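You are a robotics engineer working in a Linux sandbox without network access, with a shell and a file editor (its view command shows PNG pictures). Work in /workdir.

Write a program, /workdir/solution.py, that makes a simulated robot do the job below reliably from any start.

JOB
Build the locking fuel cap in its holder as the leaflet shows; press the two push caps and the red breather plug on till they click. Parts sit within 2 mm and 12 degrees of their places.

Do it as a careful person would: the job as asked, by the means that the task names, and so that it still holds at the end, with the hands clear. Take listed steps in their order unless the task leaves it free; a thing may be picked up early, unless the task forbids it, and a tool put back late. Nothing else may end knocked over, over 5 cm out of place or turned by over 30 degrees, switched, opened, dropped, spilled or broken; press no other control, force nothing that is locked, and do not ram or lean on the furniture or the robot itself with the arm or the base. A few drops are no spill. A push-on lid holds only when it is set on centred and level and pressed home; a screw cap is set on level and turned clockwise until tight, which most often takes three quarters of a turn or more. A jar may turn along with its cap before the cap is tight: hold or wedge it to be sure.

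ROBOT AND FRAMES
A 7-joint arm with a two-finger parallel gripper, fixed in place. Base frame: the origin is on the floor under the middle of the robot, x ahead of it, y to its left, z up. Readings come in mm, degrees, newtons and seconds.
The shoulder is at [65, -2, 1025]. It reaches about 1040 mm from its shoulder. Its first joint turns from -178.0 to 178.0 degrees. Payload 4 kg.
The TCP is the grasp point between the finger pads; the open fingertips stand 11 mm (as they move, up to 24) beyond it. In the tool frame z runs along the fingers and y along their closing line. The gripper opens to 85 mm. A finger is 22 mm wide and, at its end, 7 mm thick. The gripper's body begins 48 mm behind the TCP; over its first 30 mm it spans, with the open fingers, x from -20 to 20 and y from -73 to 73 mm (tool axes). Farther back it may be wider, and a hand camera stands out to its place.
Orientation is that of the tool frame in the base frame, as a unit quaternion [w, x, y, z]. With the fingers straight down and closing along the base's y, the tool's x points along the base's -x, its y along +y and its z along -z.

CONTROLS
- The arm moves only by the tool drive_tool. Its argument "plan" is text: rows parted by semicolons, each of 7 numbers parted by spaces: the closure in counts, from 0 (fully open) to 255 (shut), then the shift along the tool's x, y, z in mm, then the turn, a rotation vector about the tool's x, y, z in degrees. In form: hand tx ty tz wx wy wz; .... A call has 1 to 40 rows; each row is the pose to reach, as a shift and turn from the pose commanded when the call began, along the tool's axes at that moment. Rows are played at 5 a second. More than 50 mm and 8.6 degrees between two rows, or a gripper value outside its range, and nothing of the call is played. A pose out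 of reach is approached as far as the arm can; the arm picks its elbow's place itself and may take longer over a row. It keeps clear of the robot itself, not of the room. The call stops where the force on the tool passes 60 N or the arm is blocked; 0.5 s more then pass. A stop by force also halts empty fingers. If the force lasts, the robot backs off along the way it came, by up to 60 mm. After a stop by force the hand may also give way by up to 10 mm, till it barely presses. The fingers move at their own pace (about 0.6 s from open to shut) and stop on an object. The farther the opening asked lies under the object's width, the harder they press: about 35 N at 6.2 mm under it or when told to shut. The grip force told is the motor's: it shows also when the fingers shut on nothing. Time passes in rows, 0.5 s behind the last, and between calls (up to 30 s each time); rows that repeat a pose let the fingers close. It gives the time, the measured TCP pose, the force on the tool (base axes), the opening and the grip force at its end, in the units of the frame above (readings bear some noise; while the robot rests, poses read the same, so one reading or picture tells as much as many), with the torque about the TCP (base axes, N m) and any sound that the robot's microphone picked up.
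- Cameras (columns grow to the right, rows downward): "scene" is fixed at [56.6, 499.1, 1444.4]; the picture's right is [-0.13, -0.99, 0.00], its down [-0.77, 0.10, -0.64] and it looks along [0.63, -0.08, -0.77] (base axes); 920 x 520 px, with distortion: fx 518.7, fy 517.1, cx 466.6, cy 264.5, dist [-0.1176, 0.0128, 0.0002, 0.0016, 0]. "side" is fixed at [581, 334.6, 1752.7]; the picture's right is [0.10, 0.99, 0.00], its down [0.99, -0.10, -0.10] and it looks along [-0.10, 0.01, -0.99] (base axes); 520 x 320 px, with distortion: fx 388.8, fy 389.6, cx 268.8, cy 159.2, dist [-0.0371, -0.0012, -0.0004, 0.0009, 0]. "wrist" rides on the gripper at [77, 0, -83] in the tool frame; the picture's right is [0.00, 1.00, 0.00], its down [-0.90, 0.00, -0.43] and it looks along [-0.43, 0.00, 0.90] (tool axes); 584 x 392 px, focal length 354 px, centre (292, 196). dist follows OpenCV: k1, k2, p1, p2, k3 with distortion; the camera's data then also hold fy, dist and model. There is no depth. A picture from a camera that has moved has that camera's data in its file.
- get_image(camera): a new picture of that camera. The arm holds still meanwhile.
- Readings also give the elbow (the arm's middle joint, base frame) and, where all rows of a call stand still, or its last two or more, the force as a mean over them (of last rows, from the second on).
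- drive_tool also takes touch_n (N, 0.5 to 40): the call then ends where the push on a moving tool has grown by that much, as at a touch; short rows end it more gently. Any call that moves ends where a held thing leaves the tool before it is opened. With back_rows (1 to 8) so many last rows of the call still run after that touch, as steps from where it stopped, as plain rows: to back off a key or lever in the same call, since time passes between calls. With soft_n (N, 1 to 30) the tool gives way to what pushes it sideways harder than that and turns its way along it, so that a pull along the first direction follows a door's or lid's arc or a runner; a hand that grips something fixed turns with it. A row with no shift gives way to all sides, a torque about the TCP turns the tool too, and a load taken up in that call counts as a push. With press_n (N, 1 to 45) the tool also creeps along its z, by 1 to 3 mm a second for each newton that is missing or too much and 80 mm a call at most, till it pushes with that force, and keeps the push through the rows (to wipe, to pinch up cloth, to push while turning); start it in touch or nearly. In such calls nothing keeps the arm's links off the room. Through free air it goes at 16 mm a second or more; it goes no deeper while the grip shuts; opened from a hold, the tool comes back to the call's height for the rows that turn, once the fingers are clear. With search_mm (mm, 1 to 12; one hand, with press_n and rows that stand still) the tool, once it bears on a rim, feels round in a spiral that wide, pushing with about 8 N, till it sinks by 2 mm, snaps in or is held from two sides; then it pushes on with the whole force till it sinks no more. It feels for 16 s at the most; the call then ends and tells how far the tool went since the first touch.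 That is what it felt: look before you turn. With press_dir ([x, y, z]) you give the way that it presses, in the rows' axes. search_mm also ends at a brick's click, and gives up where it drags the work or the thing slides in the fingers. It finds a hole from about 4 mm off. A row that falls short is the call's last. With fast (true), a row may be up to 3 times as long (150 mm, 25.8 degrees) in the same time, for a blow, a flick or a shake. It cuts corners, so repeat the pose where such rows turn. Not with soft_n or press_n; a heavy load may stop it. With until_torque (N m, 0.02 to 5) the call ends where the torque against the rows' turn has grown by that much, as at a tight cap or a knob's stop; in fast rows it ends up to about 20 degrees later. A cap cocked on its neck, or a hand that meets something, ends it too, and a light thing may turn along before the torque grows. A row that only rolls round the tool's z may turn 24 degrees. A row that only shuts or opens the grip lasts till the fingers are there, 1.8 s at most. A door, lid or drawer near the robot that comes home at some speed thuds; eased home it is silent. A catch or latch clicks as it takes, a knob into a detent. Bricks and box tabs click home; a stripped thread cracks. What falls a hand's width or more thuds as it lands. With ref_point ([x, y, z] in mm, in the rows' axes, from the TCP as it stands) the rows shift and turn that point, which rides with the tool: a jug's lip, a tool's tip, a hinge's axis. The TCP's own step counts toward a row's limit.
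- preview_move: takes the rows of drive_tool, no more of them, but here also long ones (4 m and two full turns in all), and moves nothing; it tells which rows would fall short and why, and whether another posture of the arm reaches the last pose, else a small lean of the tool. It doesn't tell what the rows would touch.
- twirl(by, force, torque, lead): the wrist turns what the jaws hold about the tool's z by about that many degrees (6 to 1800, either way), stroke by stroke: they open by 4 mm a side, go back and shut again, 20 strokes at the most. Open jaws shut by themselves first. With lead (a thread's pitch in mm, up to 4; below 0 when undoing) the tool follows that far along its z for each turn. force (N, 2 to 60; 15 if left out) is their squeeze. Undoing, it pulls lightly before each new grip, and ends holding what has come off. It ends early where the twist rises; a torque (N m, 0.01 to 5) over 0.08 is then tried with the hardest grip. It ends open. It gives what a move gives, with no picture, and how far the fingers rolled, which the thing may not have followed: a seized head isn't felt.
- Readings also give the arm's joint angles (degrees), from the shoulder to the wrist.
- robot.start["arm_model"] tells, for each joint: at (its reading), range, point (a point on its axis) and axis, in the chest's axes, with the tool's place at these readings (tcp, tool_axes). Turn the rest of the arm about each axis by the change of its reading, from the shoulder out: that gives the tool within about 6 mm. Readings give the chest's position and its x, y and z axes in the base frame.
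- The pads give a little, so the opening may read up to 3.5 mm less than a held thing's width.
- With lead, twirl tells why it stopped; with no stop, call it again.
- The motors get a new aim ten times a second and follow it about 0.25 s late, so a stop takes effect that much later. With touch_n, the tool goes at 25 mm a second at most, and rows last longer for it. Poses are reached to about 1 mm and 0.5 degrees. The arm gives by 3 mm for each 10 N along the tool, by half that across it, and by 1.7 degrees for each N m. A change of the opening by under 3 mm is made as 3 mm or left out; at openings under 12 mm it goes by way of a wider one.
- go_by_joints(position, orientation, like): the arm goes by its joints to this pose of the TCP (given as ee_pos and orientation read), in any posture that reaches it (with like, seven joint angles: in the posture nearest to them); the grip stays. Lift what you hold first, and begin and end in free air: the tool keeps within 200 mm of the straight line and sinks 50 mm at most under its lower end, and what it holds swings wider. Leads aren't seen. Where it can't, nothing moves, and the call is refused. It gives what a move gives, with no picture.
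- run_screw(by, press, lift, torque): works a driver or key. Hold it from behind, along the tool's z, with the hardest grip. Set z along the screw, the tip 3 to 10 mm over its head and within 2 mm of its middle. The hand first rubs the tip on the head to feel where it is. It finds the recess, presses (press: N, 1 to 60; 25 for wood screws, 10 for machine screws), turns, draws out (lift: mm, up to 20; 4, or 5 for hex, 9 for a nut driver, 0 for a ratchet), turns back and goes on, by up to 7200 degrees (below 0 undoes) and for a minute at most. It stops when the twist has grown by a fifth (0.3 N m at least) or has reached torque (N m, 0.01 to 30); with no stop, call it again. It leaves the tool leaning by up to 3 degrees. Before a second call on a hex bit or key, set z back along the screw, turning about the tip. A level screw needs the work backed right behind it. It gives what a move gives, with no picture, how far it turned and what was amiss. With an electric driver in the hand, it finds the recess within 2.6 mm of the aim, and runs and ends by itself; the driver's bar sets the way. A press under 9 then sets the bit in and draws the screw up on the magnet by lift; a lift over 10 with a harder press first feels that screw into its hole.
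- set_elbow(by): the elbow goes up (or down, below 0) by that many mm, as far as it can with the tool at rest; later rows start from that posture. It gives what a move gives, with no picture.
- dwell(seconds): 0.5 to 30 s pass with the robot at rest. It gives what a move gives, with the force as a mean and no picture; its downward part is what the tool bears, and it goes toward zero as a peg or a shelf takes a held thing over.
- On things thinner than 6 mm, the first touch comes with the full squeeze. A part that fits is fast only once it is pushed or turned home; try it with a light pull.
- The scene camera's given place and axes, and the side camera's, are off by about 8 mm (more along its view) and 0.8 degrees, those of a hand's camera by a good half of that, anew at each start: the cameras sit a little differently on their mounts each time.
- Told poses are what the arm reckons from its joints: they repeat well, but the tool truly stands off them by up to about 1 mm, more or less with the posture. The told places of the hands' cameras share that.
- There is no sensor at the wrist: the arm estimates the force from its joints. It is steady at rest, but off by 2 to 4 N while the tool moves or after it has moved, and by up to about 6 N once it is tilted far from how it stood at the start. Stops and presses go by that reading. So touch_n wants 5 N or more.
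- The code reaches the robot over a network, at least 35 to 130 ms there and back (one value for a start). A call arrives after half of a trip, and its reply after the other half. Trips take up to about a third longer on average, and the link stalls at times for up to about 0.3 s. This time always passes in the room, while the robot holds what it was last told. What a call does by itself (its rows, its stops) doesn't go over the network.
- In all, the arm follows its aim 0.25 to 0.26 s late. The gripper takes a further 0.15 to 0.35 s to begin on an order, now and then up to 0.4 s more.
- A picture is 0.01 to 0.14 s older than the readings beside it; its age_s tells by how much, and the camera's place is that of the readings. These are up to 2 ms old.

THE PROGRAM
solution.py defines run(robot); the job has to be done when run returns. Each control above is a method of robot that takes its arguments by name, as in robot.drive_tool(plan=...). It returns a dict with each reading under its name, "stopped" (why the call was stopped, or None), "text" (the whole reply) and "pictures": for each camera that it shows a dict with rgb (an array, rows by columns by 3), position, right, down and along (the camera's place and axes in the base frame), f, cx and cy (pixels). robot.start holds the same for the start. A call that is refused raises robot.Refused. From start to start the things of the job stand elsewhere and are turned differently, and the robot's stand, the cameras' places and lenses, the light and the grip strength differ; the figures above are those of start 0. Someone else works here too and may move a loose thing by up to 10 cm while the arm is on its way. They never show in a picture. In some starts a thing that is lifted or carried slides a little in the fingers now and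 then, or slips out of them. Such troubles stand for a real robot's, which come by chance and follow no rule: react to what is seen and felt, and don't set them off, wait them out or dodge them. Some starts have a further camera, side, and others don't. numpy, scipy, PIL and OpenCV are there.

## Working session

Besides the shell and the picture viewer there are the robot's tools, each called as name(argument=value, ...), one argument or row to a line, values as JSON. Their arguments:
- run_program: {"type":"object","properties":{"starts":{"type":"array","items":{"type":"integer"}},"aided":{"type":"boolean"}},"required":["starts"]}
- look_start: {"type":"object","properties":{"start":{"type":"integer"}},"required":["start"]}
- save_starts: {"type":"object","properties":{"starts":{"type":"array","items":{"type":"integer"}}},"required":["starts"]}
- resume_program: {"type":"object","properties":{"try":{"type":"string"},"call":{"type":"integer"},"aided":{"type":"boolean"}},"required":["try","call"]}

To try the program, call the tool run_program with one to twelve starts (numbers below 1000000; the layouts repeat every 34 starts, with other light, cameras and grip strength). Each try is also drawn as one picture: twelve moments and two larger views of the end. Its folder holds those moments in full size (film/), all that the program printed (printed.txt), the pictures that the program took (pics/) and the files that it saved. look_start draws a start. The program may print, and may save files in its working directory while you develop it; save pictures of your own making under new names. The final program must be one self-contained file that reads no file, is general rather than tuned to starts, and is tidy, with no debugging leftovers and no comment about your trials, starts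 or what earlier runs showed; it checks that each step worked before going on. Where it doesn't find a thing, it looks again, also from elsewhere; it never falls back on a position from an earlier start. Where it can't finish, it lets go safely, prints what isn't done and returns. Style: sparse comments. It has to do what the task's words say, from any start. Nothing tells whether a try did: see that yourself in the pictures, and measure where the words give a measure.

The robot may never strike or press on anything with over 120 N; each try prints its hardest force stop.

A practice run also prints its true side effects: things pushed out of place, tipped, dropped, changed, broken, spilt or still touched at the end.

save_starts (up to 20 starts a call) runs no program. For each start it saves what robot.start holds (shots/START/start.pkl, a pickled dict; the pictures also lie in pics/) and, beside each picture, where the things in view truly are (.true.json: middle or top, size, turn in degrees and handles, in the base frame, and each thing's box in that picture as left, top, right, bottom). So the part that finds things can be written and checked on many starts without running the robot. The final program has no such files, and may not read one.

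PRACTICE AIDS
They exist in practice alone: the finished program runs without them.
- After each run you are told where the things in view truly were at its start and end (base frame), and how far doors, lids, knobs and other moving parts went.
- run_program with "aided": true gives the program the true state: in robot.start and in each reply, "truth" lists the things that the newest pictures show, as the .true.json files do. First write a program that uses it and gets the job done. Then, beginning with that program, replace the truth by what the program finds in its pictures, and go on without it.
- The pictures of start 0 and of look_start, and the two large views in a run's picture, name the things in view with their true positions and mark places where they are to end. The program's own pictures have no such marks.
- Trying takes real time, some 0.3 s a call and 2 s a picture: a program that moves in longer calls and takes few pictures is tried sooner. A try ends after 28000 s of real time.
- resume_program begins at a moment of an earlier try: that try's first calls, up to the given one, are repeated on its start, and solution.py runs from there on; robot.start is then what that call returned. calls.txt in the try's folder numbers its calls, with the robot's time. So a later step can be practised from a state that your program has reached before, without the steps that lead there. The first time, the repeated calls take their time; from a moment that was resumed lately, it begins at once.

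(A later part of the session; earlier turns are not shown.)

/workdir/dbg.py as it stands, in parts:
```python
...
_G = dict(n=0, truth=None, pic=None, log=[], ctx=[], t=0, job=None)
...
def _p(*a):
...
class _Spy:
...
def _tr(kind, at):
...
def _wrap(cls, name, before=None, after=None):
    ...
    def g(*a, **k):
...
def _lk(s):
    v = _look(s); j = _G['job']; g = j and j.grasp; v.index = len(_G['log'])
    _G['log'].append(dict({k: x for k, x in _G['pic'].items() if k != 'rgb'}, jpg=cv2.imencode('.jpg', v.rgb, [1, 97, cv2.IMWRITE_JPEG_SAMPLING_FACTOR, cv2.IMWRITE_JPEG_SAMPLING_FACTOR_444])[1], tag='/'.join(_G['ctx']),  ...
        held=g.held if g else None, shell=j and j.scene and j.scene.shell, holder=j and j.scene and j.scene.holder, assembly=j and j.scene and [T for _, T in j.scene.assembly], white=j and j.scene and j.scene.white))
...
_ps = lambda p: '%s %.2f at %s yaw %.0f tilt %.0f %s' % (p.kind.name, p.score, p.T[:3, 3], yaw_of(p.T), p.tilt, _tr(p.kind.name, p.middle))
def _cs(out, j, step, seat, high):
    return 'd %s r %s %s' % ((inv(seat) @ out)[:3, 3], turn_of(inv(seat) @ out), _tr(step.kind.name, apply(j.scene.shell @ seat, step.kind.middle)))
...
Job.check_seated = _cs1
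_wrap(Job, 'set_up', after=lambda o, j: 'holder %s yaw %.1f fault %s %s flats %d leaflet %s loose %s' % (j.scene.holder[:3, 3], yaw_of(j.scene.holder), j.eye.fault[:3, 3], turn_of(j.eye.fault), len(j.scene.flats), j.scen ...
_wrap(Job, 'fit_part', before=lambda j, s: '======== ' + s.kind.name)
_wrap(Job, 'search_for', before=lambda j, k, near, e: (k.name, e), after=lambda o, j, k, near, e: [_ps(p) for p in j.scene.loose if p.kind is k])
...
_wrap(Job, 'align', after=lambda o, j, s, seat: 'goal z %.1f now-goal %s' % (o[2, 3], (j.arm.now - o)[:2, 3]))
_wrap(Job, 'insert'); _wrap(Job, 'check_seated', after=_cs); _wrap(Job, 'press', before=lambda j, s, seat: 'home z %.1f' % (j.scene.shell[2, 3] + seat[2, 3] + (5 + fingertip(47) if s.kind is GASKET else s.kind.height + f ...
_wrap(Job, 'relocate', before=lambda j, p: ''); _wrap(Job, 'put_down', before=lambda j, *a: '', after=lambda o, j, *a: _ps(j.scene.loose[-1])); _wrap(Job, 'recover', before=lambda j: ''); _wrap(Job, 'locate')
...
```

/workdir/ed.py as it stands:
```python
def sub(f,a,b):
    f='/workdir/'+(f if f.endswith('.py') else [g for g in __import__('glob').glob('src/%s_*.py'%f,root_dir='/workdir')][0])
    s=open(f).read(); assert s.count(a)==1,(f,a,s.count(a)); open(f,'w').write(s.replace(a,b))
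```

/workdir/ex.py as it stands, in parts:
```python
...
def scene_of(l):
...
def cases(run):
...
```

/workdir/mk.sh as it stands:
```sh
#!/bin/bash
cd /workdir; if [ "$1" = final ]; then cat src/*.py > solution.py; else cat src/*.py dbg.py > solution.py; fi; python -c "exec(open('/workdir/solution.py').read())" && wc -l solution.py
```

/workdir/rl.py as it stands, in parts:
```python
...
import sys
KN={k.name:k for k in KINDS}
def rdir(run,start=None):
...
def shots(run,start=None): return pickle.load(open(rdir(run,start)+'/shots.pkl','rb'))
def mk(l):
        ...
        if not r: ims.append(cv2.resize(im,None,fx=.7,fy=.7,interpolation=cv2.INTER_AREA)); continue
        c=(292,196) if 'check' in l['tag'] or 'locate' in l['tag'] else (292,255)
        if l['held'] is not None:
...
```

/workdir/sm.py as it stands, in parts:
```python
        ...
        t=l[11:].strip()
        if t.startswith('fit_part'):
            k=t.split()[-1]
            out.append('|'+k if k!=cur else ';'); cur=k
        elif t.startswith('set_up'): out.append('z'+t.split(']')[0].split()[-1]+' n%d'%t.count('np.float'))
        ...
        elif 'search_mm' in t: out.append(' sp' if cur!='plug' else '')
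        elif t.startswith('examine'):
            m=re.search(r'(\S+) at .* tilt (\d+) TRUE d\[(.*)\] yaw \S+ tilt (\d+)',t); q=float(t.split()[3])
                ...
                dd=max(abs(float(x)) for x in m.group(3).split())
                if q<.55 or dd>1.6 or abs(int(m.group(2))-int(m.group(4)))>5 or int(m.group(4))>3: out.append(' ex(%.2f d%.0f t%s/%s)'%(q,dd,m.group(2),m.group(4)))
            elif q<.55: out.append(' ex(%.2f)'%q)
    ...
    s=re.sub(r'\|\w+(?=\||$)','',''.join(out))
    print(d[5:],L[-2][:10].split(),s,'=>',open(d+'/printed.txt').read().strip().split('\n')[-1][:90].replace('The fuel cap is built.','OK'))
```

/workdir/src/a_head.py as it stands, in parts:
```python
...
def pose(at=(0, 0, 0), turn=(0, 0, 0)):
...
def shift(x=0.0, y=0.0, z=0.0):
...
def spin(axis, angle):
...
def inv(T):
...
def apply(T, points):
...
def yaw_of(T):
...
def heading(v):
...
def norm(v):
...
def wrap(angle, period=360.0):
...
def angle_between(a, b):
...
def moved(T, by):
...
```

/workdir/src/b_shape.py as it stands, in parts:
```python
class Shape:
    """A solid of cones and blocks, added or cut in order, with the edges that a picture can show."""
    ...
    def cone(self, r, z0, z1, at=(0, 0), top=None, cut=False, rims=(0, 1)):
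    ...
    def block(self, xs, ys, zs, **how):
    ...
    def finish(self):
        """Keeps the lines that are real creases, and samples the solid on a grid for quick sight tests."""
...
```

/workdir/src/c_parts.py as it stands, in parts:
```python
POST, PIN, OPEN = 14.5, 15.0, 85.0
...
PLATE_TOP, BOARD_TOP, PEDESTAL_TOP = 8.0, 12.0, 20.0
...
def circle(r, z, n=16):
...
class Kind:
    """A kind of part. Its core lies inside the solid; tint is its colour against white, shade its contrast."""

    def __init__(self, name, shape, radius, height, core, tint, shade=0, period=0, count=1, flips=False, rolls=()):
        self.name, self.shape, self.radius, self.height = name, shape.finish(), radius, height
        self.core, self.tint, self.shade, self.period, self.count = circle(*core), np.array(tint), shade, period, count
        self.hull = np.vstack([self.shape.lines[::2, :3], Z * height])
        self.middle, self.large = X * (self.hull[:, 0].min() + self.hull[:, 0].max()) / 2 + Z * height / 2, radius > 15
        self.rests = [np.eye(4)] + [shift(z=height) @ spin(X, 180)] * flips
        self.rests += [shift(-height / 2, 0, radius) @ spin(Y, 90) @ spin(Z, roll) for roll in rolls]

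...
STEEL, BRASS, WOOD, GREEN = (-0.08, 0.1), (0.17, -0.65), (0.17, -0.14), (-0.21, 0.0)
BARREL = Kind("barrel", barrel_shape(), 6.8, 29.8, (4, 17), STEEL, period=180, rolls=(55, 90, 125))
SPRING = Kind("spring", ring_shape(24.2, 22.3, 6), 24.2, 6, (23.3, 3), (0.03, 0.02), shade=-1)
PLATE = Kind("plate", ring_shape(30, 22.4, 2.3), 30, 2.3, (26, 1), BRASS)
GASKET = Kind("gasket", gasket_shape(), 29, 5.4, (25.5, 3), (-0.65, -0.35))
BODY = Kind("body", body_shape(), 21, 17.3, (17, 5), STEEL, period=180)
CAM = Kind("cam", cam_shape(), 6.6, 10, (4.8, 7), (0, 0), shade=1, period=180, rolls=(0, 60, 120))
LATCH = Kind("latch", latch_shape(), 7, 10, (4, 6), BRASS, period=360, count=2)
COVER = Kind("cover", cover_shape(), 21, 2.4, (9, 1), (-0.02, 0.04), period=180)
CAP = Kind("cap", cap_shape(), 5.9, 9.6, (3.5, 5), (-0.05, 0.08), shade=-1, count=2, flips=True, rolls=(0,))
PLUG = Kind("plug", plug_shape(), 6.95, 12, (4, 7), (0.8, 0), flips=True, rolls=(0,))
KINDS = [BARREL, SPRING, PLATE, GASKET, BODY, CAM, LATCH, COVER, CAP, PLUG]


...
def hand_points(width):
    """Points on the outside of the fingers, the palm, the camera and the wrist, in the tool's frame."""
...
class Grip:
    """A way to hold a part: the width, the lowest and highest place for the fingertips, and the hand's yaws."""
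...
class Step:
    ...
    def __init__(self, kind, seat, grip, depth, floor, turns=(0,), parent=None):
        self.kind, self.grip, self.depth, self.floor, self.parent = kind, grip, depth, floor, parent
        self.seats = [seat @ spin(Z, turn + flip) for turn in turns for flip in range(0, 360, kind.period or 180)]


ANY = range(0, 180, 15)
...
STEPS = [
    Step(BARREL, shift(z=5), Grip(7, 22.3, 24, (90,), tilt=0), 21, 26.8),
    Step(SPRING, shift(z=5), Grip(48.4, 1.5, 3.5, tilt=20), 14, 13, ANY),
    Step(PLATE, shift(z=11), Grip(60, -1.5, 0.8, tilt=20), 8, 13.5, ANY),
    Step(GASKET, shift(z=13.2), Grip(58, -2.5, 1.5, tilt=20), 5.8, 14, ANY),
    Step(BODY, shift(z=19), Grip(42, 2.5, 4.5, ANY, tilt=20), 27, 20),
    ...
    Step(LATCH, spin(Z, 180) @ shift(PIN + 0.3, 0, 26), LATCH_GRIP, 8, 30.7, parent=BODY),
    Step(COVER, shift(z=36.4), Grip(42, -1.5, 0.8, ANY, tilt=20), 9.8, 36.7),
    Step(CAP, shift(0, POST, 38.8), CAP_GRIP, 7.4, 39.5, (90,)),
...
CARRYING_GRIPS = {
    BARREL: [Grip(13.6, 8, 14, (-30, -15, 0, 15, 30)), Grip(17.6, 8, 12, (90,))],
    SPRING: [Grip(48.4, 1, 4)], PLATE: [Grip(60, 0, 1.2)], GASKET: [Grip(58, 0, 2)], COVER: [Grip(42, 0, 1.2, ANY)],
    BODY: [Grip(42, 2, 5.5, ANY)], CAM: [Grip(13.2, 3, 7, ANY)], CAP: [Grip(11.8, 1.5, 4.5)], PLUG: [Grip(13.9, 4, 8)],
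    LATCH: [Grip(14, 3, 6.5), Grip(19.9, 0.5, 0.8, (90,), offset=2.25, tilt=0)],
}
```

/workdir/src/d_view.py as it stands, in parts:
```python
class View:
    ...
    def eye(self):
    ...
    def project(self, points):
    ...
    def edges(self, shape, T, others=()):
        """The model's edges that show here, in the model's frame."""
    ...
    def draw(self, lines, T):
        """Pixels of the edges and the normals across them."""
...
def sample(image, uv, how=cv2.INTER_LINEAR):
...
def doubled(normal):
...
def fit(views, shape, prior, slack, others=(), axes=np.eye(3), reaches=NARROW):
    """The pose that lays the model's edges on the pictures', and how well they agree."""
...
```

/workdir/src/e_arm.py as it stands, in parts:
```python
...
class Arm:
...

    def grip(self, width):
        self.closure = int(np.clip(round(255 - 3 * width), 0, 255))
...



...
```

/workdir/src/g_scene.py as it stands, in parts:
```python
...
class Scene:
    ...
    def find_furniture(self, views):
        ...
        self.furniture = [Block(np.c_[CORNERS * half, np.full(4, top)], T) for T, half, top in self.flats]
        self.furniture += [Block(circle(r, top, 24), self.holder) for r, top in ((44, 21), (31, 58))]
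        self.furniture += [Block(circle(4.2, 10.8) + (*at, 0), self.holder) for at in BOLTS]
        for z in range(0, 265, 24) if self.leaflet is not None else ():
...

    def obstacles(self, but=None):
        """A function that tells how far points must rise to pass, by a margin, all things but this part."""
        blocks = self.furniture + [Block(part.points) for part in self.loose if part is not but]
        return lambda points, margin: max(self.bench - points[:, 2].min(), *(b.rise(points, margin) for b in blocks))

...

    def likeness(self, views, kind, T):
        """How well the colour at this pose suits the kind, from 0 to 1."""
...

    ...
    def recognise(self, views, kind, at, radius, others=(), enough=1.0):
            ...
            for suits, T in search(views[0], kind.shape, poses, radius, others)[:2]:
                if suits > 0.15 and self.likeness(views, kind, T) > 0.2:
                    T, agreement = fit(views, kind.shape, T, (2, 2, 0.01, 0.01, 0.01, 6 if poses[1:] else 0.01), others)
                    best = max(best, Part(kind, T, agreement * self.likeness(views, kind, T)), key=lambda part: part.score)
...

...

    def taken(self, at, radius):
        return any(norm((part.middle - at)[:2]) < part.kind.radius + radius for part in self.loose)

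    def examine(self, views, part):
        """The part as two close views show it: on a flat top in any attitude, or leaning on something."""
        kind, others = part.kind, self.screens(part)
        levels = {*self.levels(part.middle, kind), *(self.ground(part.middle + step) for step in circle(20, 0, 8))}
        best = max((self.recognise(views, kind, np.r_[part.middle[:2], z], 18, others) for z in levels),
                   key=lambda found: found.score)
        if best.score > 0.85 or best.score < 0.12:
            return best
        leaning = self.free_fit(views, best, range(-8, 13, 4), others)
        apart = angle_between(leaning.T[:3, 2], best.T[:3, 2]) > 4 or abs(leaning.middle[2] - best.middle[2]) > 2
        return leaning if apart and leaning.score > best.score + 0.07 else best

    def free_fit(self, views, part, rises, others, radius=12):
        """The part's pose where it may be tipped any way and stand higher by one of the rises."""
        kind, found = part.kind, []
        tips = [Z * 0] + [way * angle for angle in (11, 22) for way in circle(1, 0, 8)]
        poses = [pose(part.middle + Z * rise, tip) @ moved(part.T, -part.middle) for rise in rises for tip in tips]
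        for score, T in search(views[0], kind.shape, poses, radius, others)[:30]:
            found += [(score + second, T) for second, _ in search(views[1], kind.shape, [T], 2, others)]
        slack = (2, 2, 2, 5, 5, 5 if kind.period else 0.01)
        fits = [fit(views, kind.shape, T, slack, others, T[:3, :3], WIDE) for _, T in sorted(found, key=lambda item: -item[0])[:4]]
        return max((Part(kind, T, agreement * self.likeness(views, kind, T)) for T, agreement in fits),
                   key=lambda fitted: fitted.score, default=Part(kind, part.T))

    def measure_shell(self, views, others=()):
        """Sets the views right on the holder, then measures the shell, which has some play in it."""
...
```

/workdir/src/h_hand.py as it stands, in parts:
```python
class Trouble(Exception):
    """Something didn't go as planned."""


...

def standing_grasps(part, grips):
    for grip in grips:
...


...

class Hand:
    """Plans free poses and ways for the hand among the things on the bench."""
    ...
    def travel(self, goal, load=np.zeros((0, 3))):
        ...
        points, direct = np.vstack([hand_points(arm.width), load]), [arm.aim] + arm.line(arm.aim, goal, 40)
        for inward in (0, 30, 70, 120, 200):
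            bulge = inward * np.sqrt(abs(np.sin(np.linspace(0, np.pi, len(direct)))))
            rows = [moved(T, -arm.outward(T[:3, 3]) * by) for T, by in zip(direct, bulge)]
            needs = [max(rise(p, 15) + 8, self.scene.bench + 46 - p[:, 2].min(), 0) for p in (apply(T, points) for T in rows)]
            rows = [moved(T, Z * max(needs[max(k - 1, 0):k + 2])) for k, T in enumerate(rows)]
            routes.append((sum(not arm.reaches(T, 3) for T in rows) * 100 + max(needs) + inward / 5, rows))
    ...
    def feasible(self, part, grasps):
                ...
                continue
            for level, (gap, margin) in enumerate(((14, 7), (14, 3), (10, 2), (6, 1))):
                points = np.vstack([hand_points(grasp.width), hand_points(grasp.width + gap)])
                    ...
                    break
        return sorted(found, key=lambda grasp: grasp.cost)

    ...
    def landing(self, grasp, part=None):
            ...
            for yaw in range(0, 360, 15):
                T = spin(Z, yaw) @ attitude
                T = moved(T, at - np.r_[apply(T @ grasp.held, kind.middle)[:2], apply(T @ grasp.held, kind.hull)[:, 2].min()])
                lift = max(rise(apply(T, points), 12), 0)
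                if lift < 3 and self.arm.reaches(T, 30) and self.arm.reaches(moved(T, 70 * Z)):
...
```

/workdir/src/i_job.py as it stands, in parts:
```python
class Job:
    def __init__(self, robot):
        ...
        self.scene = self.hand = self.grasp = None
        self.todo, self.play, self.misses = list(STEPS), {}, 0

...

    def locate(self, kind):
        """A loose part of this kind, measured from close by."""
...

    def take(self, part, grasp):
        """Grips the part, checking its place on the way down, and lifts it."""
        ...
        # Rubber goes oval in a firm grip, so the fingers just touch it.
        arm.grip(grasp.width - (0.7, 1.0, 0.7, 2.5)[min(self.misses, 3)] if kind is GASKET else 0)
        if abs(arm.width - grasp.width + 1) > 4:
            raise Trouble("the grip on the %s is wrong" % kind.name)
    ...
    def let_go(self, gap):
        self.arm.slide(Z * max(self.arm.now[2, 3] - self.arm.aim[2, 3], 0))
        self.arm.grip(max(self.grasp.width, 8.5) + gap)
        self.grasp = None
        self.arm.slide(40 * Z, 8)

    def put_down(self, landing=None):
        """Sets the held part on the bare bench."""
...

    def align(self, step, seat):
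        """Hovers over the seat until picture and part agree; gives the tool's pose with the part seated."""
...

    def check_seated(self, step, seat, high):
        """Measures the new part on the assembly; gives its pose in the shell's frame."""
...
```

View /workdir/pics/a.png

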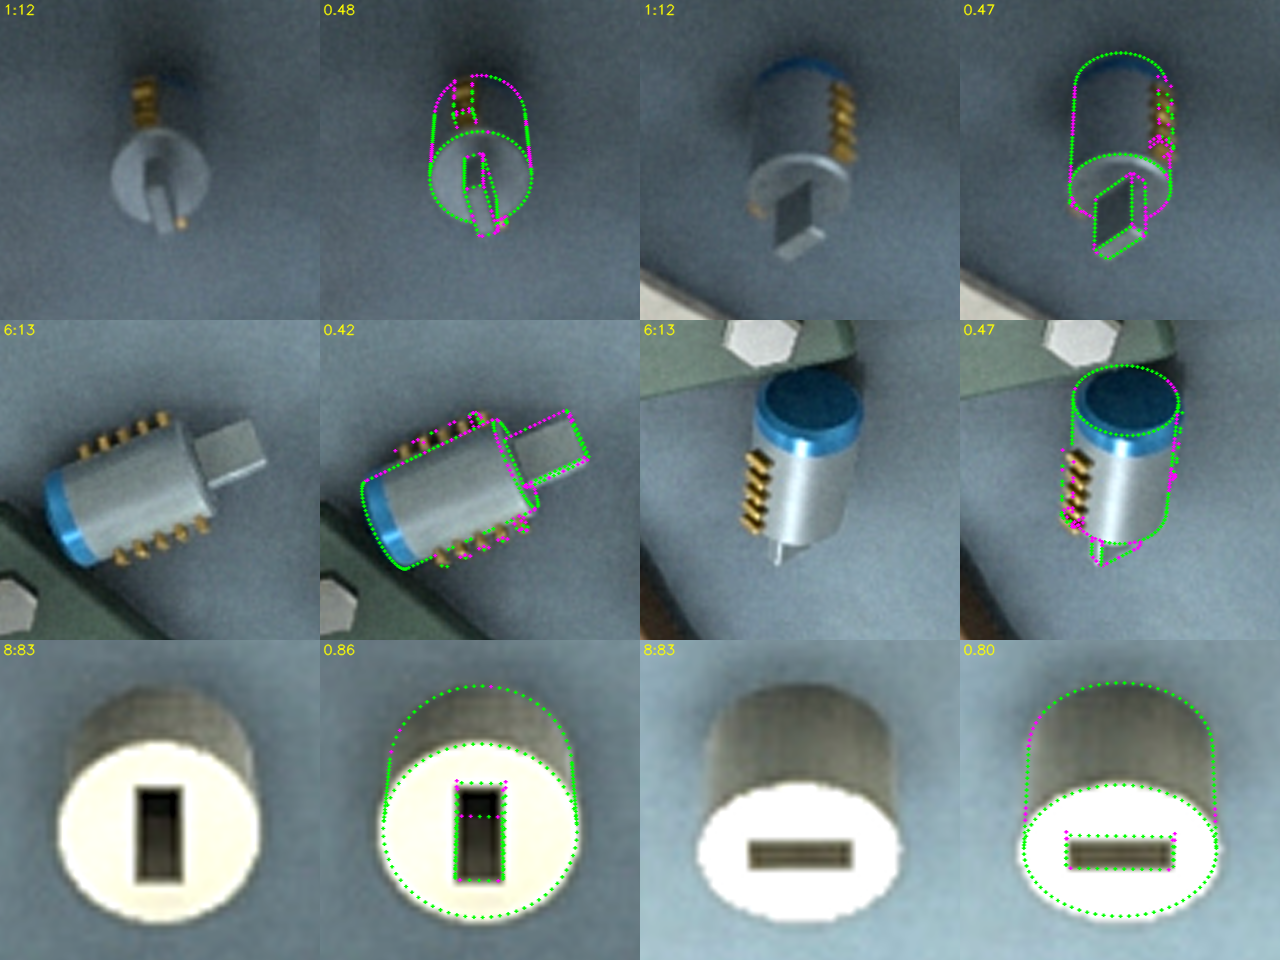

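```bash
cd /workdir; cat > /tmp/t1.py <<'E'
import sys; sys.path.insert(0,'/workdir')
from ex import *
C=[c for r in (23,24) for c in cases(r) if c[2][0]['kind']=='barrel']
P=[]
for d,i,ls,B,at in C:
    V=[mk(l) for l in ls]; S=scene_of(ls[0]); k=BARREL
    for t in B.values(): S.flats.append((pose((*t['centre'][:2],S.bench),Z*t['yaw']),(95,95),BOARD_TOP))
    P.append((V,S.examine(V,Part(k,pose(at-k.middle))).T))
Hd=[]
for d in sorted(glob.glob('runs/02[34]_start*')):
    for l in pickle.load(open(d+'/shots.pkl','rb')):
        if l['kind']=='barrel' and l['held'] is not None and 'align' in l['tag']: Hd.append(([mk(l)],l['tool']@l['held']))
def shape(band,teeth,lines,top=20.4,tt=29.8,tw=3.5):
    s = Shape(0.7).cone(6.8, band or 0, top,rims=(1,) if band else (0,1)).block((-tw, tw), (-1.25, 1.25), (top, tt))
    if band: s.cone(6.95,0,band)
    for z in np.arange(5) * 3.0 + 5.2:
        s.block((-8.8, 8.8), (-1.3, 1.3), (z, z + 1), edges=z > teeth)
    for x in (-8.8, 8.8) if lines else ():
        for y in (-1.3, 1.3):
            s.line((x, y, 5.2), (x, y, 18.2))
    return s.finish()
for a in [(0,16,1),(0,99,1),(0,0,0),(0,99,0),(2.5,99,1),(3,99,1),(3.5,99,1),(3,99,0),(3,16,1),(3,99,1,20),(3,99,1,20.8),(3,99,1,20.4,30.2),(3,99,1,20.4,29.4)]:
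    s=shape(*a); r=[fit(V,s,T,(1,1,.01,.01,.01,3))[1] for V,T in P]; h=[fit(V,s,T,(1,1,.01,.01,.01,3))[1] for V,T in Hd]
    print(a,'%.2f %.2f  held %.2f %.2f'%(min(r),np.mean(r),min(h),np.mean(h)))
E
OMP_NUM_THREADS=1 python /tmp/t1.py
```

```text
(0, 16, 1) 0.47 0.55  held 0.31 0.43
(0, 99, 1) 0.50 0.59  held 0.31 0.43
(0, 0, 0) 0.34 0.47  held 0.31 0.43
(0, 99, 0) 0.49 0.60  held 0.31 0.43
(2.5, 99, 1) 0.47 0.57  held 0.31 0.43
(3, 99, 1) 0.48 0.58  held 0.30 0.43
(3.5, 99, 1) 0.49 0.58  held 0.29 0.42
(3, 99, 0) 0.47 0.58  held 0.30 0.43
(3, 16, 1) 0.45 0.54  held 0.30 0.43
(3, 99, 1, 20) 0.48 0.57  held 0.26 0.40
(3, 99, 1, 20.8) 0.46 0.57  held 0.32 0.44
(3, 99, 1, 20.4, 30.2) 0.47 0.57  held 0.29 0.40
(3, 99, 1, 20.4, 29.4) 0.48 0.58  held 0.33 0.46
```

```bash
cd /workdir; python - <<'E'
from ed import sub
sub('c','(z, z + 1), edges=z > 16)','(z, z + 1), edges=False)')
sub('c','6.6, 10, (4.8, 7)','6.6, 10, (4.6, 9.5)')
E
python - <<'E'
from rl import *
ims=[]
for s in (3,17,8,1):
    L=shots(24,s); l=[l for l in L if l['kind']=='barrel' and 'align' in l['tag']][-1]; v=mk(l); T=v.tool@l['held']; c=v.project(apply(T,Z*14)); r=48
    im=crop(np.uint8(np.clip(v.rgb*1.2,0,255)),*c,r,160/r).copy()
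    uv,n=v.draw(v.edges(BARREL.shape,T),T); ag=(sample(v.grain,uv[:,None])[:,0]*doubled(n)).sum(1)
    for u,a in zip((uv-c+r)*160/r,ag): cv2.circle(im,(int(u[0]*16),int(u[1]*16)),14,(0,255,0) if a>.4 else (255,0,255),-1,cv2.LINE_AA,4)
    ims.append(im)
sheet(ims,4,'a')
E
for s in 3 17; do grep -m1 -B9 -A3 search_mm runs/024_start$s/log.txt | cut -c1-150; done
```

```text
  41    78    take fit pic 17 q 0.54 d [-0.    0.02 -0.  ] r [0.   0.   1.03]
  43    81   take -> w 6.8 f 40.9
  44    81    measure_load fit pic 18 q 0.55 d [-0.54  0.5  -0.  ] r [0.   0.   0.03]
  46    85      measure_load fit pic 19 q 0.53 d [0.27 0.1  0.  ] r [-0.    0.   -0.03]
  46    85      shell_in fit pic 19 q 0.79 d [-0.27  0.37  0.08] r [0.   0.   0.13]
  48    86      measure_load fit pic 20 q 0.47 d [-0.19 -0.1   0.  ] r [-0.   -0.   -0.32]
  48    86      shell_in fit pic 20 q 0.75 d [-0.25  0.23  0.32] r [-0.    0.   -0.09]
  49    87    align -> goal z 800.4 now-goal [0.09 0.81]
  50    90    . {'touch_n': 7} z 820.5 F [-2.4, -0.9, 0.5] w 6.8 stopped in row 8: the force on the tool changed by as much as was asked; the commande
  51   102    . {'press_n': 10, 'search_mm': 2} z 798.8 F [-1.2, -1.1, 0.4] w 6.8 stopped in row 8: it sank and bears again, or is held from two sides
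  59   114     measure_shell fit pic 22 q 0.73 d [-0.35 -0.02 -0.  ] r [-0.   -0.   -0.52]
  59   114    cands 0.53@-0.1 0.50@1.8 0.13@6.0 0.01@9.1 -0.01@11.6 -0.07@15.0 -0.07@18.1 -0.02@20.7 pic 22 TRUE d[-0.8  0.5 -0.3] yaw 135.0 tilt 0 fo
  59   114   check_seated -> d [ 0.33 -0.22 -0.13] r [-0.09 -0.73  0.38] TRUE d[-0.8  0.5 -0.3] yaw 135.0 tilt 0 foot 753.0
  41    85    take fit pic 17 q 0.57 d [0.13 0.52 0.  ] r [ 0.   -0.   -1.58]
  43    89   take -> w 7.1 f 43.4
  44    89    measure_load fit pic 18 q 0.63 d [ 0.31 -0.09 -0.  ] r [ 0.   -0.   -0.46]
  46    91      measure_load fit pic 19 q 0.55 d [-0.08  0.09  0.  ] r [-0. -0.  0.]
  46    91      shell_in fit pic 19 q 0.82 d [-0.11  0.32  0.32] r [-0.    0.    0.04]
  48    93      measure_load fit pic 20 q 0.57 d [-0.02  0.01  0.  ] r [-0.   -0.   -0.07]
  48    93      shell_in fit pic 20 q 0.80 d [-0.12  0.31  0.26] r [ 0.    0.   -0.09]
  49    94    align -> goal z 799.4 now-goal [-0.32 -0.7 ]
  50    97    . {'touch_n': 7} z 818.4 F [3.0, 1.9, 1.2] w 6.8 stopped in row 10: the force on the tool changed by as much as was asked; the commanded
  51   115    . {'press_n': 10, 'search_mm': 2} z 798.7 F [2.9, 1.1, 7.9] w 6.8  ['the tool went since the first touch: [-0.5, -0.5, -0.4]']
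  59   127     measure_shell fit pic 22 q 0.73 d [ 0.17 -0.18  0.  ] r [-0.   -0.    0.39]
  59   127    cands 0.51@0.1 0.51@1.3 0.16@5.9 -0.01@9.9 -0.00@11.6 -0.07@14.6 -0.07@17.7 0.02@20.1 pic 22 TRUE d[0. 0. 0.] yaw -45.0 tilt 0 foot 753.
  59   127   check_seated -> d [-0.04  0.9   0.14] r [ 1.24 -0.07  0.28] TRUE d[0. 0. 0.] yaw -45.0 tilt 0 foot 753.0
```

View /workdir/pics/a.png

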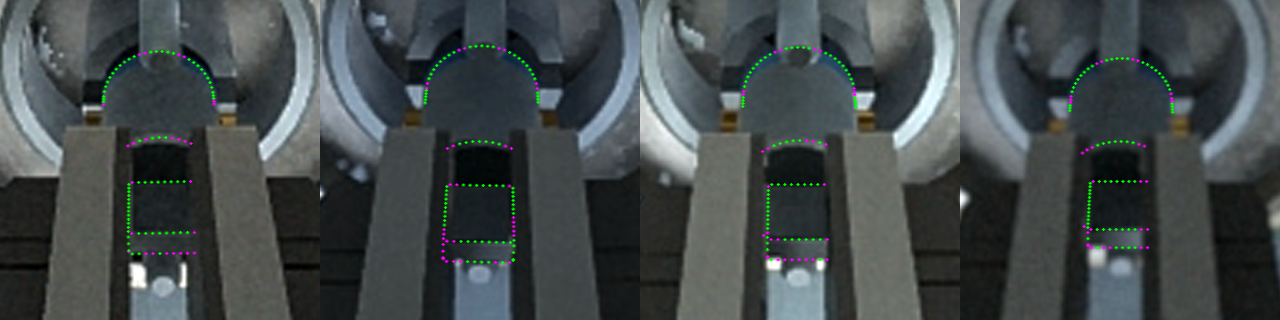

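```bash
cd /workdir; python - <<'E'
from ed import sub
def between(f,a,b,new):
    import glob
    f=glob.glob('src/%s_*.py'%f)[0]; s=open(f).read(); i=s.index(a); j=s.index(b,i) if b else len(s); open(f,'w').write(s[:i]+new+s[j:])
# kinds
sub('c','count=1, flips=False, rolls=()):','rests=()):')
sub('c','self.core, self.tint, self.shade, self.period, self.count = circle(*core), np.array(tint), shade, period, count','self.core, self.tint, self.shade, self.period = circle(*core), np.array(tint), shade, period')
between('c','        self.rests = [np.eye(4)] + [shift','    def likeness','''        self.rests = [self.grounded(T) for T in (np.eye(4), *rests)]

    def grounded(self, T):
        """The pose shifted so that the part rests over the origin."""
        return moved(T, -np.r_[apply(T, self.middle)[:2], apply(T, self.hull)[:, 2].min()])

''')
sub('c','self.hull = np.vstack([self.shape.lines[::2, :3], Z * height])','self.hull = np.vstack([self.shape.lines[::2, :3], Z * height, (0, 0, 0)])')
sub('c','BARREL = Kind(','UPTURNED, LYING = spin(X, 180), spin(Y, -90)\nBARREL = Kind(')
sub('c','rolls=(55, 90, 125))','rests=[LYING @ spin(Z, a) for a in (55, 90, 125)])')
sub('c','period=180, rolls=(0, 60, 120))','period=180, rests=[LYING @ spin(Z, a) for a in (0, 60, 120)])')
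sub('c','period=360, count=2)','period=360, rests=[UPTURNED, LYING, spin(X, 90), spin(X, -90)])')
sub('c','shade=-1, count=2, flips=True, rolls=(0,))','shade=-1, rests=[UPTURNED, LYING])')
sub('c','flips=True, rolls=(0,))','rests=[UPTURNED, LYING])')
sub('c','KINDS = [BARREL, SPRING, PLATE, GASKET, BODY, CAM, LATCH, COVER, CAP, PLUG]\n','')
sub('c','''        self.seats = [seat @ spin(Z, turn + flip)''','''        self.pressed = kind in (GASKET, CAP, PLUG)
        self.seats = [seat @ spin(Z, turn + flip)''')
sub('c','SPRING: [Grip(48.4, 1, 4)], PLATE: [Grip(60, 0, 1.2)], GASKET: [Grip(58, 0, 2)], COVER: [Grip(42, 0, 1.2, ANY)],','SPRING: [Grip(48.4, 1, 3.5)], PLATE: [Grip(60, -1.5, 0.5)], GASKET: [Grip(58, -2.5, 1)], COVER: [Grip(42, -1.5, 0.5, ANY)],')
sub('c','Grip(60, -1.5, 0.8, tilt=20)','Grip(60, -1.5, 0.3, tilt=20)')
sub('c','Grip(58, -2.5, 1.5, tilt=20)','Grip(58, -2.5, 0.5, tilt=20)')
sub('c','Grip(42, -1.5, 0.8, ANY, tilt=20)','Grip(42, -1.5, 0.3, ANY, tilt=20)')
# scene
sub('g','''        self.furniture += [Block(circle(r, top, 24), self.holder) for r, top in ((44, 21), (31, 58))]
''','''        self.furniture.append(Block(circle(44, 20.5, 24), self.holder))
''')
sub('g','''        blocks = self.furniture + [Block(part.points) for part in self.loose if part is not but]
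''','''        towers = ((21.6, 19, 0), (10.1, 26, 0), (2, 46, POST), (2, 46, -POST))
        blocks = self.furniture + [Block(circle(r, top, 24) + y * Y, self.shell) for r, top, y in towers]
        blocks += [Block(shape.lines[:, :3], T) for shape, T in self.built[2:]]
        blocks += [Block(part.kind.hull, part.T) for part in self.loose if part is not but]
''')
between('g','    def examine(','    def free_fit','''    def examine(self, views, part):
        """The part as two close views show it: on a flat top in any attitude, or leaning on something."""
        kind, others, radius = part.kind, self.screens(part), 18
        levels = {*self.levels(part.middle, kind), *(self.ground(part.middle + step) for step in circle(20, 0, 8))}
        if self.over_shell(part.middle):
            levels, radius = self.shell[2, 3] + np.arange(0, 50, 5), 40
        best = max((self.recognise(views, kind, np.r_[part.middle[:2], z], radius, others) for z in levels),
                   key=lambda found: found.score)
        if best.score > 0.85 or best.score < 0.12:
            return best
        leaning = self.free_fit(views, best, range(-8, 13, 4), others)
        apart = angle_between(leaning.T[:3, 2], best.T[:3, 2]) > 4 or abs(leaning.middle[2] - best.middle[2]) > 1.5
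        return leaning if apart and leaning.score > best.score + 0.07 else best

    def examine_seat(self, views, kind, seat, depth):
        """The part as it shows on its way into this seat."""
        self.measure_shell(views, [(kind.shape, self.shell @ seat)])
        slack = (1, 1, 1.5, 2, 2, 3 if kind.period else 0.01)
        fits = [fit(views, kind.shape, self.shell @ seat @ shift(z=z), slack, self.built) for z in np.arange(0, depth + 2, 3)]
        return Part(kind, *max(fits, key=lambda item: item[1] - 0.005 * item[0][2, 3]))

    def over_shell(self, at):
        return norm((at - self.shell[:3, 3])[:2]) < 46

''')
sub('g','''                if suits > 0.15 and self.likeness(views, kind, T) > 0.2:
''','''                twin = any(shape is kind.shape and norm((P - T)[:3, 3]) < 8 for shape, P in others)
                if suits > 0.15 and not twin and self.likeness(views, kind, T) > 0.2:
''')
# hand
between('h','def standing_grasps','class Hand:','''def standing_grasps(part, grips, offsets=(0,)):
    """Grasps on a part that stands or leans. A tilted hand takes it near the fingertips' lower corner."""
    for grip in grips:
        frames = [part.T] if part.kind.period else [part.T @ spin(Z, turn) for turn in ANY]
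        ways = [(tilt, np.clip(-tilt / 2, -6, 6)) for tilt in grip.tilts if tilt] + [(0, along) for along in offsets]
        for frame, yaw, (tilt, along) in itertools.product(frames, grip.yaws, ways):
            T = frame @ shift(grip.offset, 0, grip.low) @ fingertips_at(yaw, tilt, along, grip.width)
            yield Grasp(part.kind, frame, T, grip.width, grip.high - grip.low, abs(tilt) or abs(along) * 2)


def righting_grasps(part):
    """Grasps for a quarter turn that stands a lying part up, or lays an upturned one down."""
    kind, ground = part.kind, part.points[:, 2].min()
    if part.tilt > 135:
        yaws = [heading(part.T[:3, 0]) + 180] if kind.period else range(0, 360, 15)
        at, ways = np.r_[part.middle[:2], ground + 4], itertools.product(yaws, [-3.5], (-20, -10, 0))
    else:
        at = np.r_[apply(part.T, np.minimum(kind.middle, 10))[:2], ground + 2.5]
        ways = itertools.product([heading(part.T[:3, 2]) + 180], [-5.5], (-15, -10, -5, 0))
    for yaw, along, tilt in ways:
        width = np.ptp(part.points @ apply(spin(Z, yaw), Y))
        for final in (70, 65):
            T = moved(fingertips_at(yaw, tilt, along, width), at)
            yield Grasp(kind, part.T, T, width, 2.5, 90 - final + tilt, final - tilt)


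''')
sub('h','''            needs = [max(rise(p, 15) + 8, self.scene.bench + 46 - p[:, 2].min(), 0) for p in (apply(T, points) for T in rows)]
''','''            needs = [max(rise(p, 15) + 8, floor - p[:, 2].min(), 0) for p in (apply(T, points) for T in rows)]
''')
sub('h','''        for inward in (0, 30, 70, 120, 200):
''','''        floor = self.scene.bench + (20 if len(load) else 46)
        for inward in (0, 30, 70, 120, 200):
''')
between('h','            for level, (gap, margin) in enumerate','        return sorted(found, key=lambda grasp','''            # On a thin part the fingertips scrape the ground, or they would ride over it.
            air, options = -0.6 if part.kind.height < 3 or part.kind is GASKET else 0.5, []
            for risk, gap, margin in ((0, 14, 7), (3, 14, 3), (12, 10, 2), (30, 6, 1)):
                points = np.vstack([hand_points(grasp.width), hand_points(grasp.width + gap)])
                lift = max(rise(apply(grasp.T, points), margin) + air, 0)
                if lift <= grasp.give:
                    options.append((risk + 20 * lift / grasp.give, lift, gap))
                if not lift:
                    break
            if options:
                cost, lift, gap = min(options)
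                grasp.T, grasp.opening, grasp.give = moved(grasp.T, Z * lift), grasp.width + gap, grasp.give - lift
                grasp.cost += cost + self.awkwardness(grasp.T)
                found.append(grasp)
''')
sub('h','''                T = spin(Z, yaw) @ attitude
                T = moved(T, at - np.r_[apply(T @ grasp.held, kind.middle)[:2], apply(T @ grasp.held, kind.hull)[:, 2].min()])
''','''                T = moved(kind.grounded(spin(Z, yaw) @ attitude @ grasp.held), at) @ inv(grasp.held)
''')
sub('h','''    """Something didn't go as planned."""
''','''    """Something didn't go as planned, and may be tried again."""


class Failure(Exception):
    """The job can't go on."""
''')
# job
between('i','    def locate(','    def take(','''    def locate(self, step):
        """The part that was last handled for this step, or another of its kind, measured from close by."""
        scene, kind, near = self.scene, step.kind, self.arm.now[:3, 3]
        for effort in range(7):
            known = [part for part in scene.loose if part.kind is kind]
            if effort == 2 and not known:
                known = [Part(kind, scene.shell @ step.seats[0])]
                scene.loose += known
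            if known:
                near, found = known[-1].middle, self.inspect(step, known[-1])
                scene.loose.remove(known[-1])
                if found:
                    scene.note(found)
                    return found
                scene.decoys.append((kind, near))
            if effort < 6:
                self.search_for(kind, near, effort)
        raise Failure("the %s wasn't found" % kind.name)

    def inspect(self, step, part):
        scene, kind = self.scene, step.kind
        if scene.over_shell(part.middle):
            views = self.hand.look_twice(apply(scene.shell, 25 * Z))
            found = scene.examine_seat(views, kind, self.seats(step)[0], step.depth)
            if found.score > kind.seated and self.gap(step, found) < (7 if step.pressed else 1.8):
                return found
            found = scene.examine(views, part)
            return found if found.score > kind.seated + 0.05 else None
        found = scene.examine(self.hand.look_twice(part.middle), part)
        return found if found.score > 0.36 and not scene.taken(found.middle, -2, but=part) else None

    def seats(self, step):
        """The step's seats, shifted by the play of the part that they rest on."""
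        return [self.play.get(step.parent, np.eye(4)) @ seat for seat in step.seats]

    def gap(self, step, part):
        """How far the part stands above its seat; endless if it isn't square over it."""
        miss = inv(self.scene.shell @ self.seats(step)[0]) @ part.T
        turned = abs(wrap(yaw_of(miss), part.kind.period)) if part.kind.period else 0
        return miss[2, 3] if norm(miss[:2, 3]) < 1.7 and part.tilt < 8 and turned < 9 else np.inf

''')
sub('g','''    def taken(self, at, radius):
        return any(norm((part.middle - at)[:2]) < part.kind.radius + radius for part in self.loose)''','''    def taken(self, at, radius, but=None):
        return any(norm((part.middle - at)[:2]) < part.kind.radius + radius for part in self.loose if part is not but)''')
sub('c','''        self.rests = [self.grounded''','''        self.seated = 0.35 if name == "barrel" else 0.55
        self.rests = [self.grounded''')
sub('i','''        arm.grip(grasp.width - (0.7, 1.0, 0.7, 2.5)[min(self.misses, 3)] if kind is GASKET else 0)
''','''        arm.grip(grasp.width - ((0.7, 1.0, 1.4, 2.5)[self.misses % 4] if kind is GASKET else 9))
''')
sub('i','''        self.arm.grip(max(self.grasp.width, 8.5) + gap)
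        self.grasp = None
''','''        self.scene.loose.append(Part(self.grasp.kind, self.arm.now @ self.grasp.held))
        self.arm.grip(max(self.grasp.width, 8.5) + gap)
        self.grasp = None
''')
between('i','    def put_down(','    def align(','''    def put_down(self):
        """Sets the held part on the bare bench."""
        landing = self.hand.landing(self.grasp)
        if landing is None:
            raise Failure("there is no room to put the %s down" % self.grasp.kind.name)
        self.hand.travel(moved(landing, 18 * Z), self.load)
        self.arm.slide(-19.5 * Z, 2.5, touch_n=7)
        self.let_go(12)

    def relocate(self, part):
        """Moves the part to a free place within easy reach, turning it toward upright. False if it can't be had."""
        grasps = standing_grasps(part, CARRYING_GRIPS[part.kind], (-7, 0, 7)) if part.tilt < 45 else righting_grasps(part)
        for grasp in self.hand.feasible(part, grasps)[:6]:
            if self.hand.landing(grasp, part) is not None:
                self.take(part, grasp)
                self.put_down()
                return True
        return False

    def make_room(self, part):
        """Moves away a loose part that stands close to this one."""
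        scene = self.scene
        for other in sorted(scene.loose, key=lambda other: norm(other.middle - part.middle)):
            if other is not part and norm(other.middle - part.middle) < part.kind.radius + other.kind.radius + 35:
                seen = scene.examine(self.hand.look_twice(other.middle), other)
                other.T = seen.T if seen.score > 0.36 else other.T
                if self.relocate(other):
                    scene.loose.sort(key=lambda loose: loose is part)
                    return
        raise Trouble("the hand can't get at the %s" % part.kind.name)

''')
between('i','    def check_seated(',None,'''    def press(self, step):
        """Presses the gasket down with the open fingertips, or a cap or the plug with the shut ones."""
        arm, kind, seat = self.arm, step.kind, self.seats(step)[0]
        width, top = (47, seat[2, 3] + 5) if kind is GASKET else (0, seat[2, 3] + kind.height)
        frame = self.scene.shell @ shift(*seat[:2, 3], top)
        for yaw in (0, 90) if kind is GASKET else (0,):
            poses = [frame @ fingertips_at(yaw + flip, 0, 0, width) for flip in (0, 180)]
            home = min(poses, key=lambda T: self.hand.awkwardness(T) + 100 * (not arm.reaches(T)))
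            arm.grip(width)
            self.hand.travel(moved(home, 9 * Z))
            arm.slide(-9 * Z, 2, touch_n=8)
            for force in (18, 30, 42, 45):
                arm.push(force)
                if arm.now[2, 3] - home[2, 3] < 0.8 if kind is GASKET else arm.clicks:
                    break
            arm.lift(45)

    def mount(self, step, part):
        """Takes the part to its seat, or first to a better place if the hand can't do that at once."""
        for grasp in self.hand.feasible(part, standing_grasps(part, [step.grip])) if part.tilt < 45 else ():
            seat = self.hand.seat_for(grasp, self.seats(step))
            if seat is not None:
                self.take(part, grasp)
                self.measure_load(self.eye.look(), 1.5)
                self.arm.clicks = self.presses = 0
                return self.insert(step, seat)
        if not self.relocate(part):
            self.make_room(part)

    def advance(self, step):
        """Looks at the step's part and does what it needs next. True once it is home."""
        part, scene = self.locate(step), self.scene
        gap = self.gap(step, part)
        if gap < 1.8 and (not step.pressed or self.presses and (self.arm.clicks or self.presses > 1 or part.kind is GASKET)):
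            seat, T = step.seats[0], inv(scene.shell) @ part.T
            turn = wrap(yaw_of(T) - yaw_of(seat), 180)
            self.play[step.kind] = pose(np.r_[np.clip((T - seat)[:2, 3], -0.35, 0.35), 0], Z * np.clip(turn, -3, 3))
            scene.assembly.append((step.kind.shape, pose((*T[:2, 3], seat[2, 3]), Z * yaw_of(T))))
            scene.loose.remove(part)
            return True
        if step.pressed and gap < (7 if part.kind is GASKET else 4) and self.presses < 3:
            self.presses += 1
            self.press(step)
        else:
            self.mount(step, part)
        return False

    def recover(self):
        """Rises clear. What the fingers still hold is put down; what they lost is sought under them."""
        arm, grasp = self.arm, self.grasp
        if not grasp:
            arm.grip(max(arm.width, 9) + 4)
        arm.lift(30)
        if grasp:
            T = arm.now @ grasp.held
            if arm.width > grasp.width - 5 and (grasp.kind is not GASKET or self.scene.likeness([self.eye.look()], GASKET, T) > 0.3):
                return self.put_down()
            self.scene.loose.append(Part(grasp.kind, pose((*T[:2, 3], self.scene.ground(T[:3, 3])))))
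            self.grasp = None

    def build(self):
        self.set_up()
        while self.todo:
            step, troubled, self.misses, self.presses, self.arm.clicks = self.todo[0], False, 0, 0, 0
            for _ in range(24):
                try:
                    if troubled:
                        self.recover()
                    troubled = False
                    if self.advance(step):
                        break
                except Trouble as trouble:
                    print("Trying again, as %s." % trouble)
                    troubled, self.misses = True, self.misses + 1
            else:
                raise Failure("the %s couldn't be fitted" % step.kind.name)
            self.todo.pop(0)
        self.arm.lift(60)


def run(robot):
    job = Job(robot)
    try:
        job.build()
        print("The fuel cap is built.")
    except (Trouble, Failure, robot.Refused) as trouble:
        print("Stopped, as %s. Not fitted: %s." % (trouble, ", ".join(step.kind.name for step in job.todo)))
''')
sub('i','self.todo, self.play, self.misses = list(STEPS), {}, 0','self.todo, self.play, self.misses, self.presses = list(STEPS), {}, 0, 0')
sub('i','''        self.arm.slide(40 * Z, 8)
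''','''        self.arm.lift(40)
''')
sub('e','''    def grip(self, width):''','''    def lift(self, by):
        """Rises straight up, also after a stop on the way."""
        goal = self.now[2, 3] + by
        for _ in range(2):
            if self.slide(Z * (goal - self.aim[2, 3]), 8):
                break

    def grip(self, width):''')
# harness
between_=open('dbg.py').read()
i=between_.index('def _cs(out'); j=between_.index("_wrap(Job, 'set_up'")
between_=between_[:i]+between_[j:]
between_=between_.replace("_wrap(Job, 'fit_part', before=lambda j, s: '======== ' + s.kind.name)","_wrap(Job, 'advance', before=lambda j, s: '======== %d ' % (12 - len(j.todo)) + s.kind.name)")
between_=between_.replace("_wrap(Job, 'check_seated', after=_cs); _wrap(Job, 'press', before=lambda j, s, seat: 'home z %.1f' % (j.scene.shell[2, 3] + seat[2, 3]","_wrap(Scene, 'examine_seat', after=lambda o, s, v, k, seat, d: '%.2f d %s tilt %.0f pic %d %s' % (o.score, (inv(s.shell @ seat) @ o.T)[:3, 3], o.tilt, v[1].index, _tr(k.name, apply(s.shell @ seat, k.middle)))); _wrap(Job, 'make_room', before=lambda j, p: ''); _wrap(Job, 'press', before=lambda j, s: 'home z %.1f' % (j.scene.shell[2, 3] + s.seats[0][2, 3]")
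between_=between_.replace("kind=j and j.todo and j.todo[0].kind.name,","kind=g.kind.name if g else j and j.todo and j.todo[0].kind.name,")
between_+='''_play = Arm.play
def _pl(a, poses, **how):
    ok = _play(a, poses, **how)
    if ok and _G['ctx'][-1:] in (['align'], ['insert']): _p('lag', len(poses), (a.now - a.aim)[:3, 3], (a.now - poses[-1])[:3, 3])
    return ok
Arm.play = _pl
'''
open('dbg.py','w').write(between_)
s=open('sm.py').read()
s=s.replace("t.startswith('fit_part')","t.startswith('advance')").replace("out.append('|'+k if k!=cur else ';'); cur=k","n=t.split()[-2]; out.append('|'+k if (k,n)!=(cur,cn) else ''); cur=k; cn=n").replace("cur=''","cur=cn=''")
s=s.replace("        elif t.startswith('examine'):","""        elif t.startswith('make_room'): out.append(' ROOM')
        elif t.startswith('examine_seat'):
            q=float(t.split()[2]); dd=[float(x) for x in t.split('[')[1].split(']')[0].split()]
            if q<(.42 if cur=='barrel' else .62) or max(map(abs,dd[:2]))>1.3 or dd[2]>(5 if cur=='gasket' else 2.6 if cur in('cap','plug') else 1.3): out.append(' seat(%.2f %.1f %.1f %.1f p%s)'%(q,*dd,t.split('pic ')[1].split()[0]))
        elif t.startswith('examine'):""").replace("q<.55 or dd>1.6","q<(.42 if cur=='barrel' else .55) or dd>1.9")
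s=s.replace("    print(d[5:],L[-2][:10].split(),s,","    print(d[5:],'%ss'%L[-2][:10].split()[1],s[:700],")
open('sm.py','w').write(s)
s=open('rl.py').read().replace('KN={k.name:k for k in KINDS}','KN={s.kind.name:s.kind for s in STEPS}').replace("'check' in l['tag'] or 'locate' in l['tag']","l['tag'].split('/')[-1] in('locate','make_room')"); open('rl.py','w').write(s)
E
./mk.sh
```

```text
1597 solution.py
```

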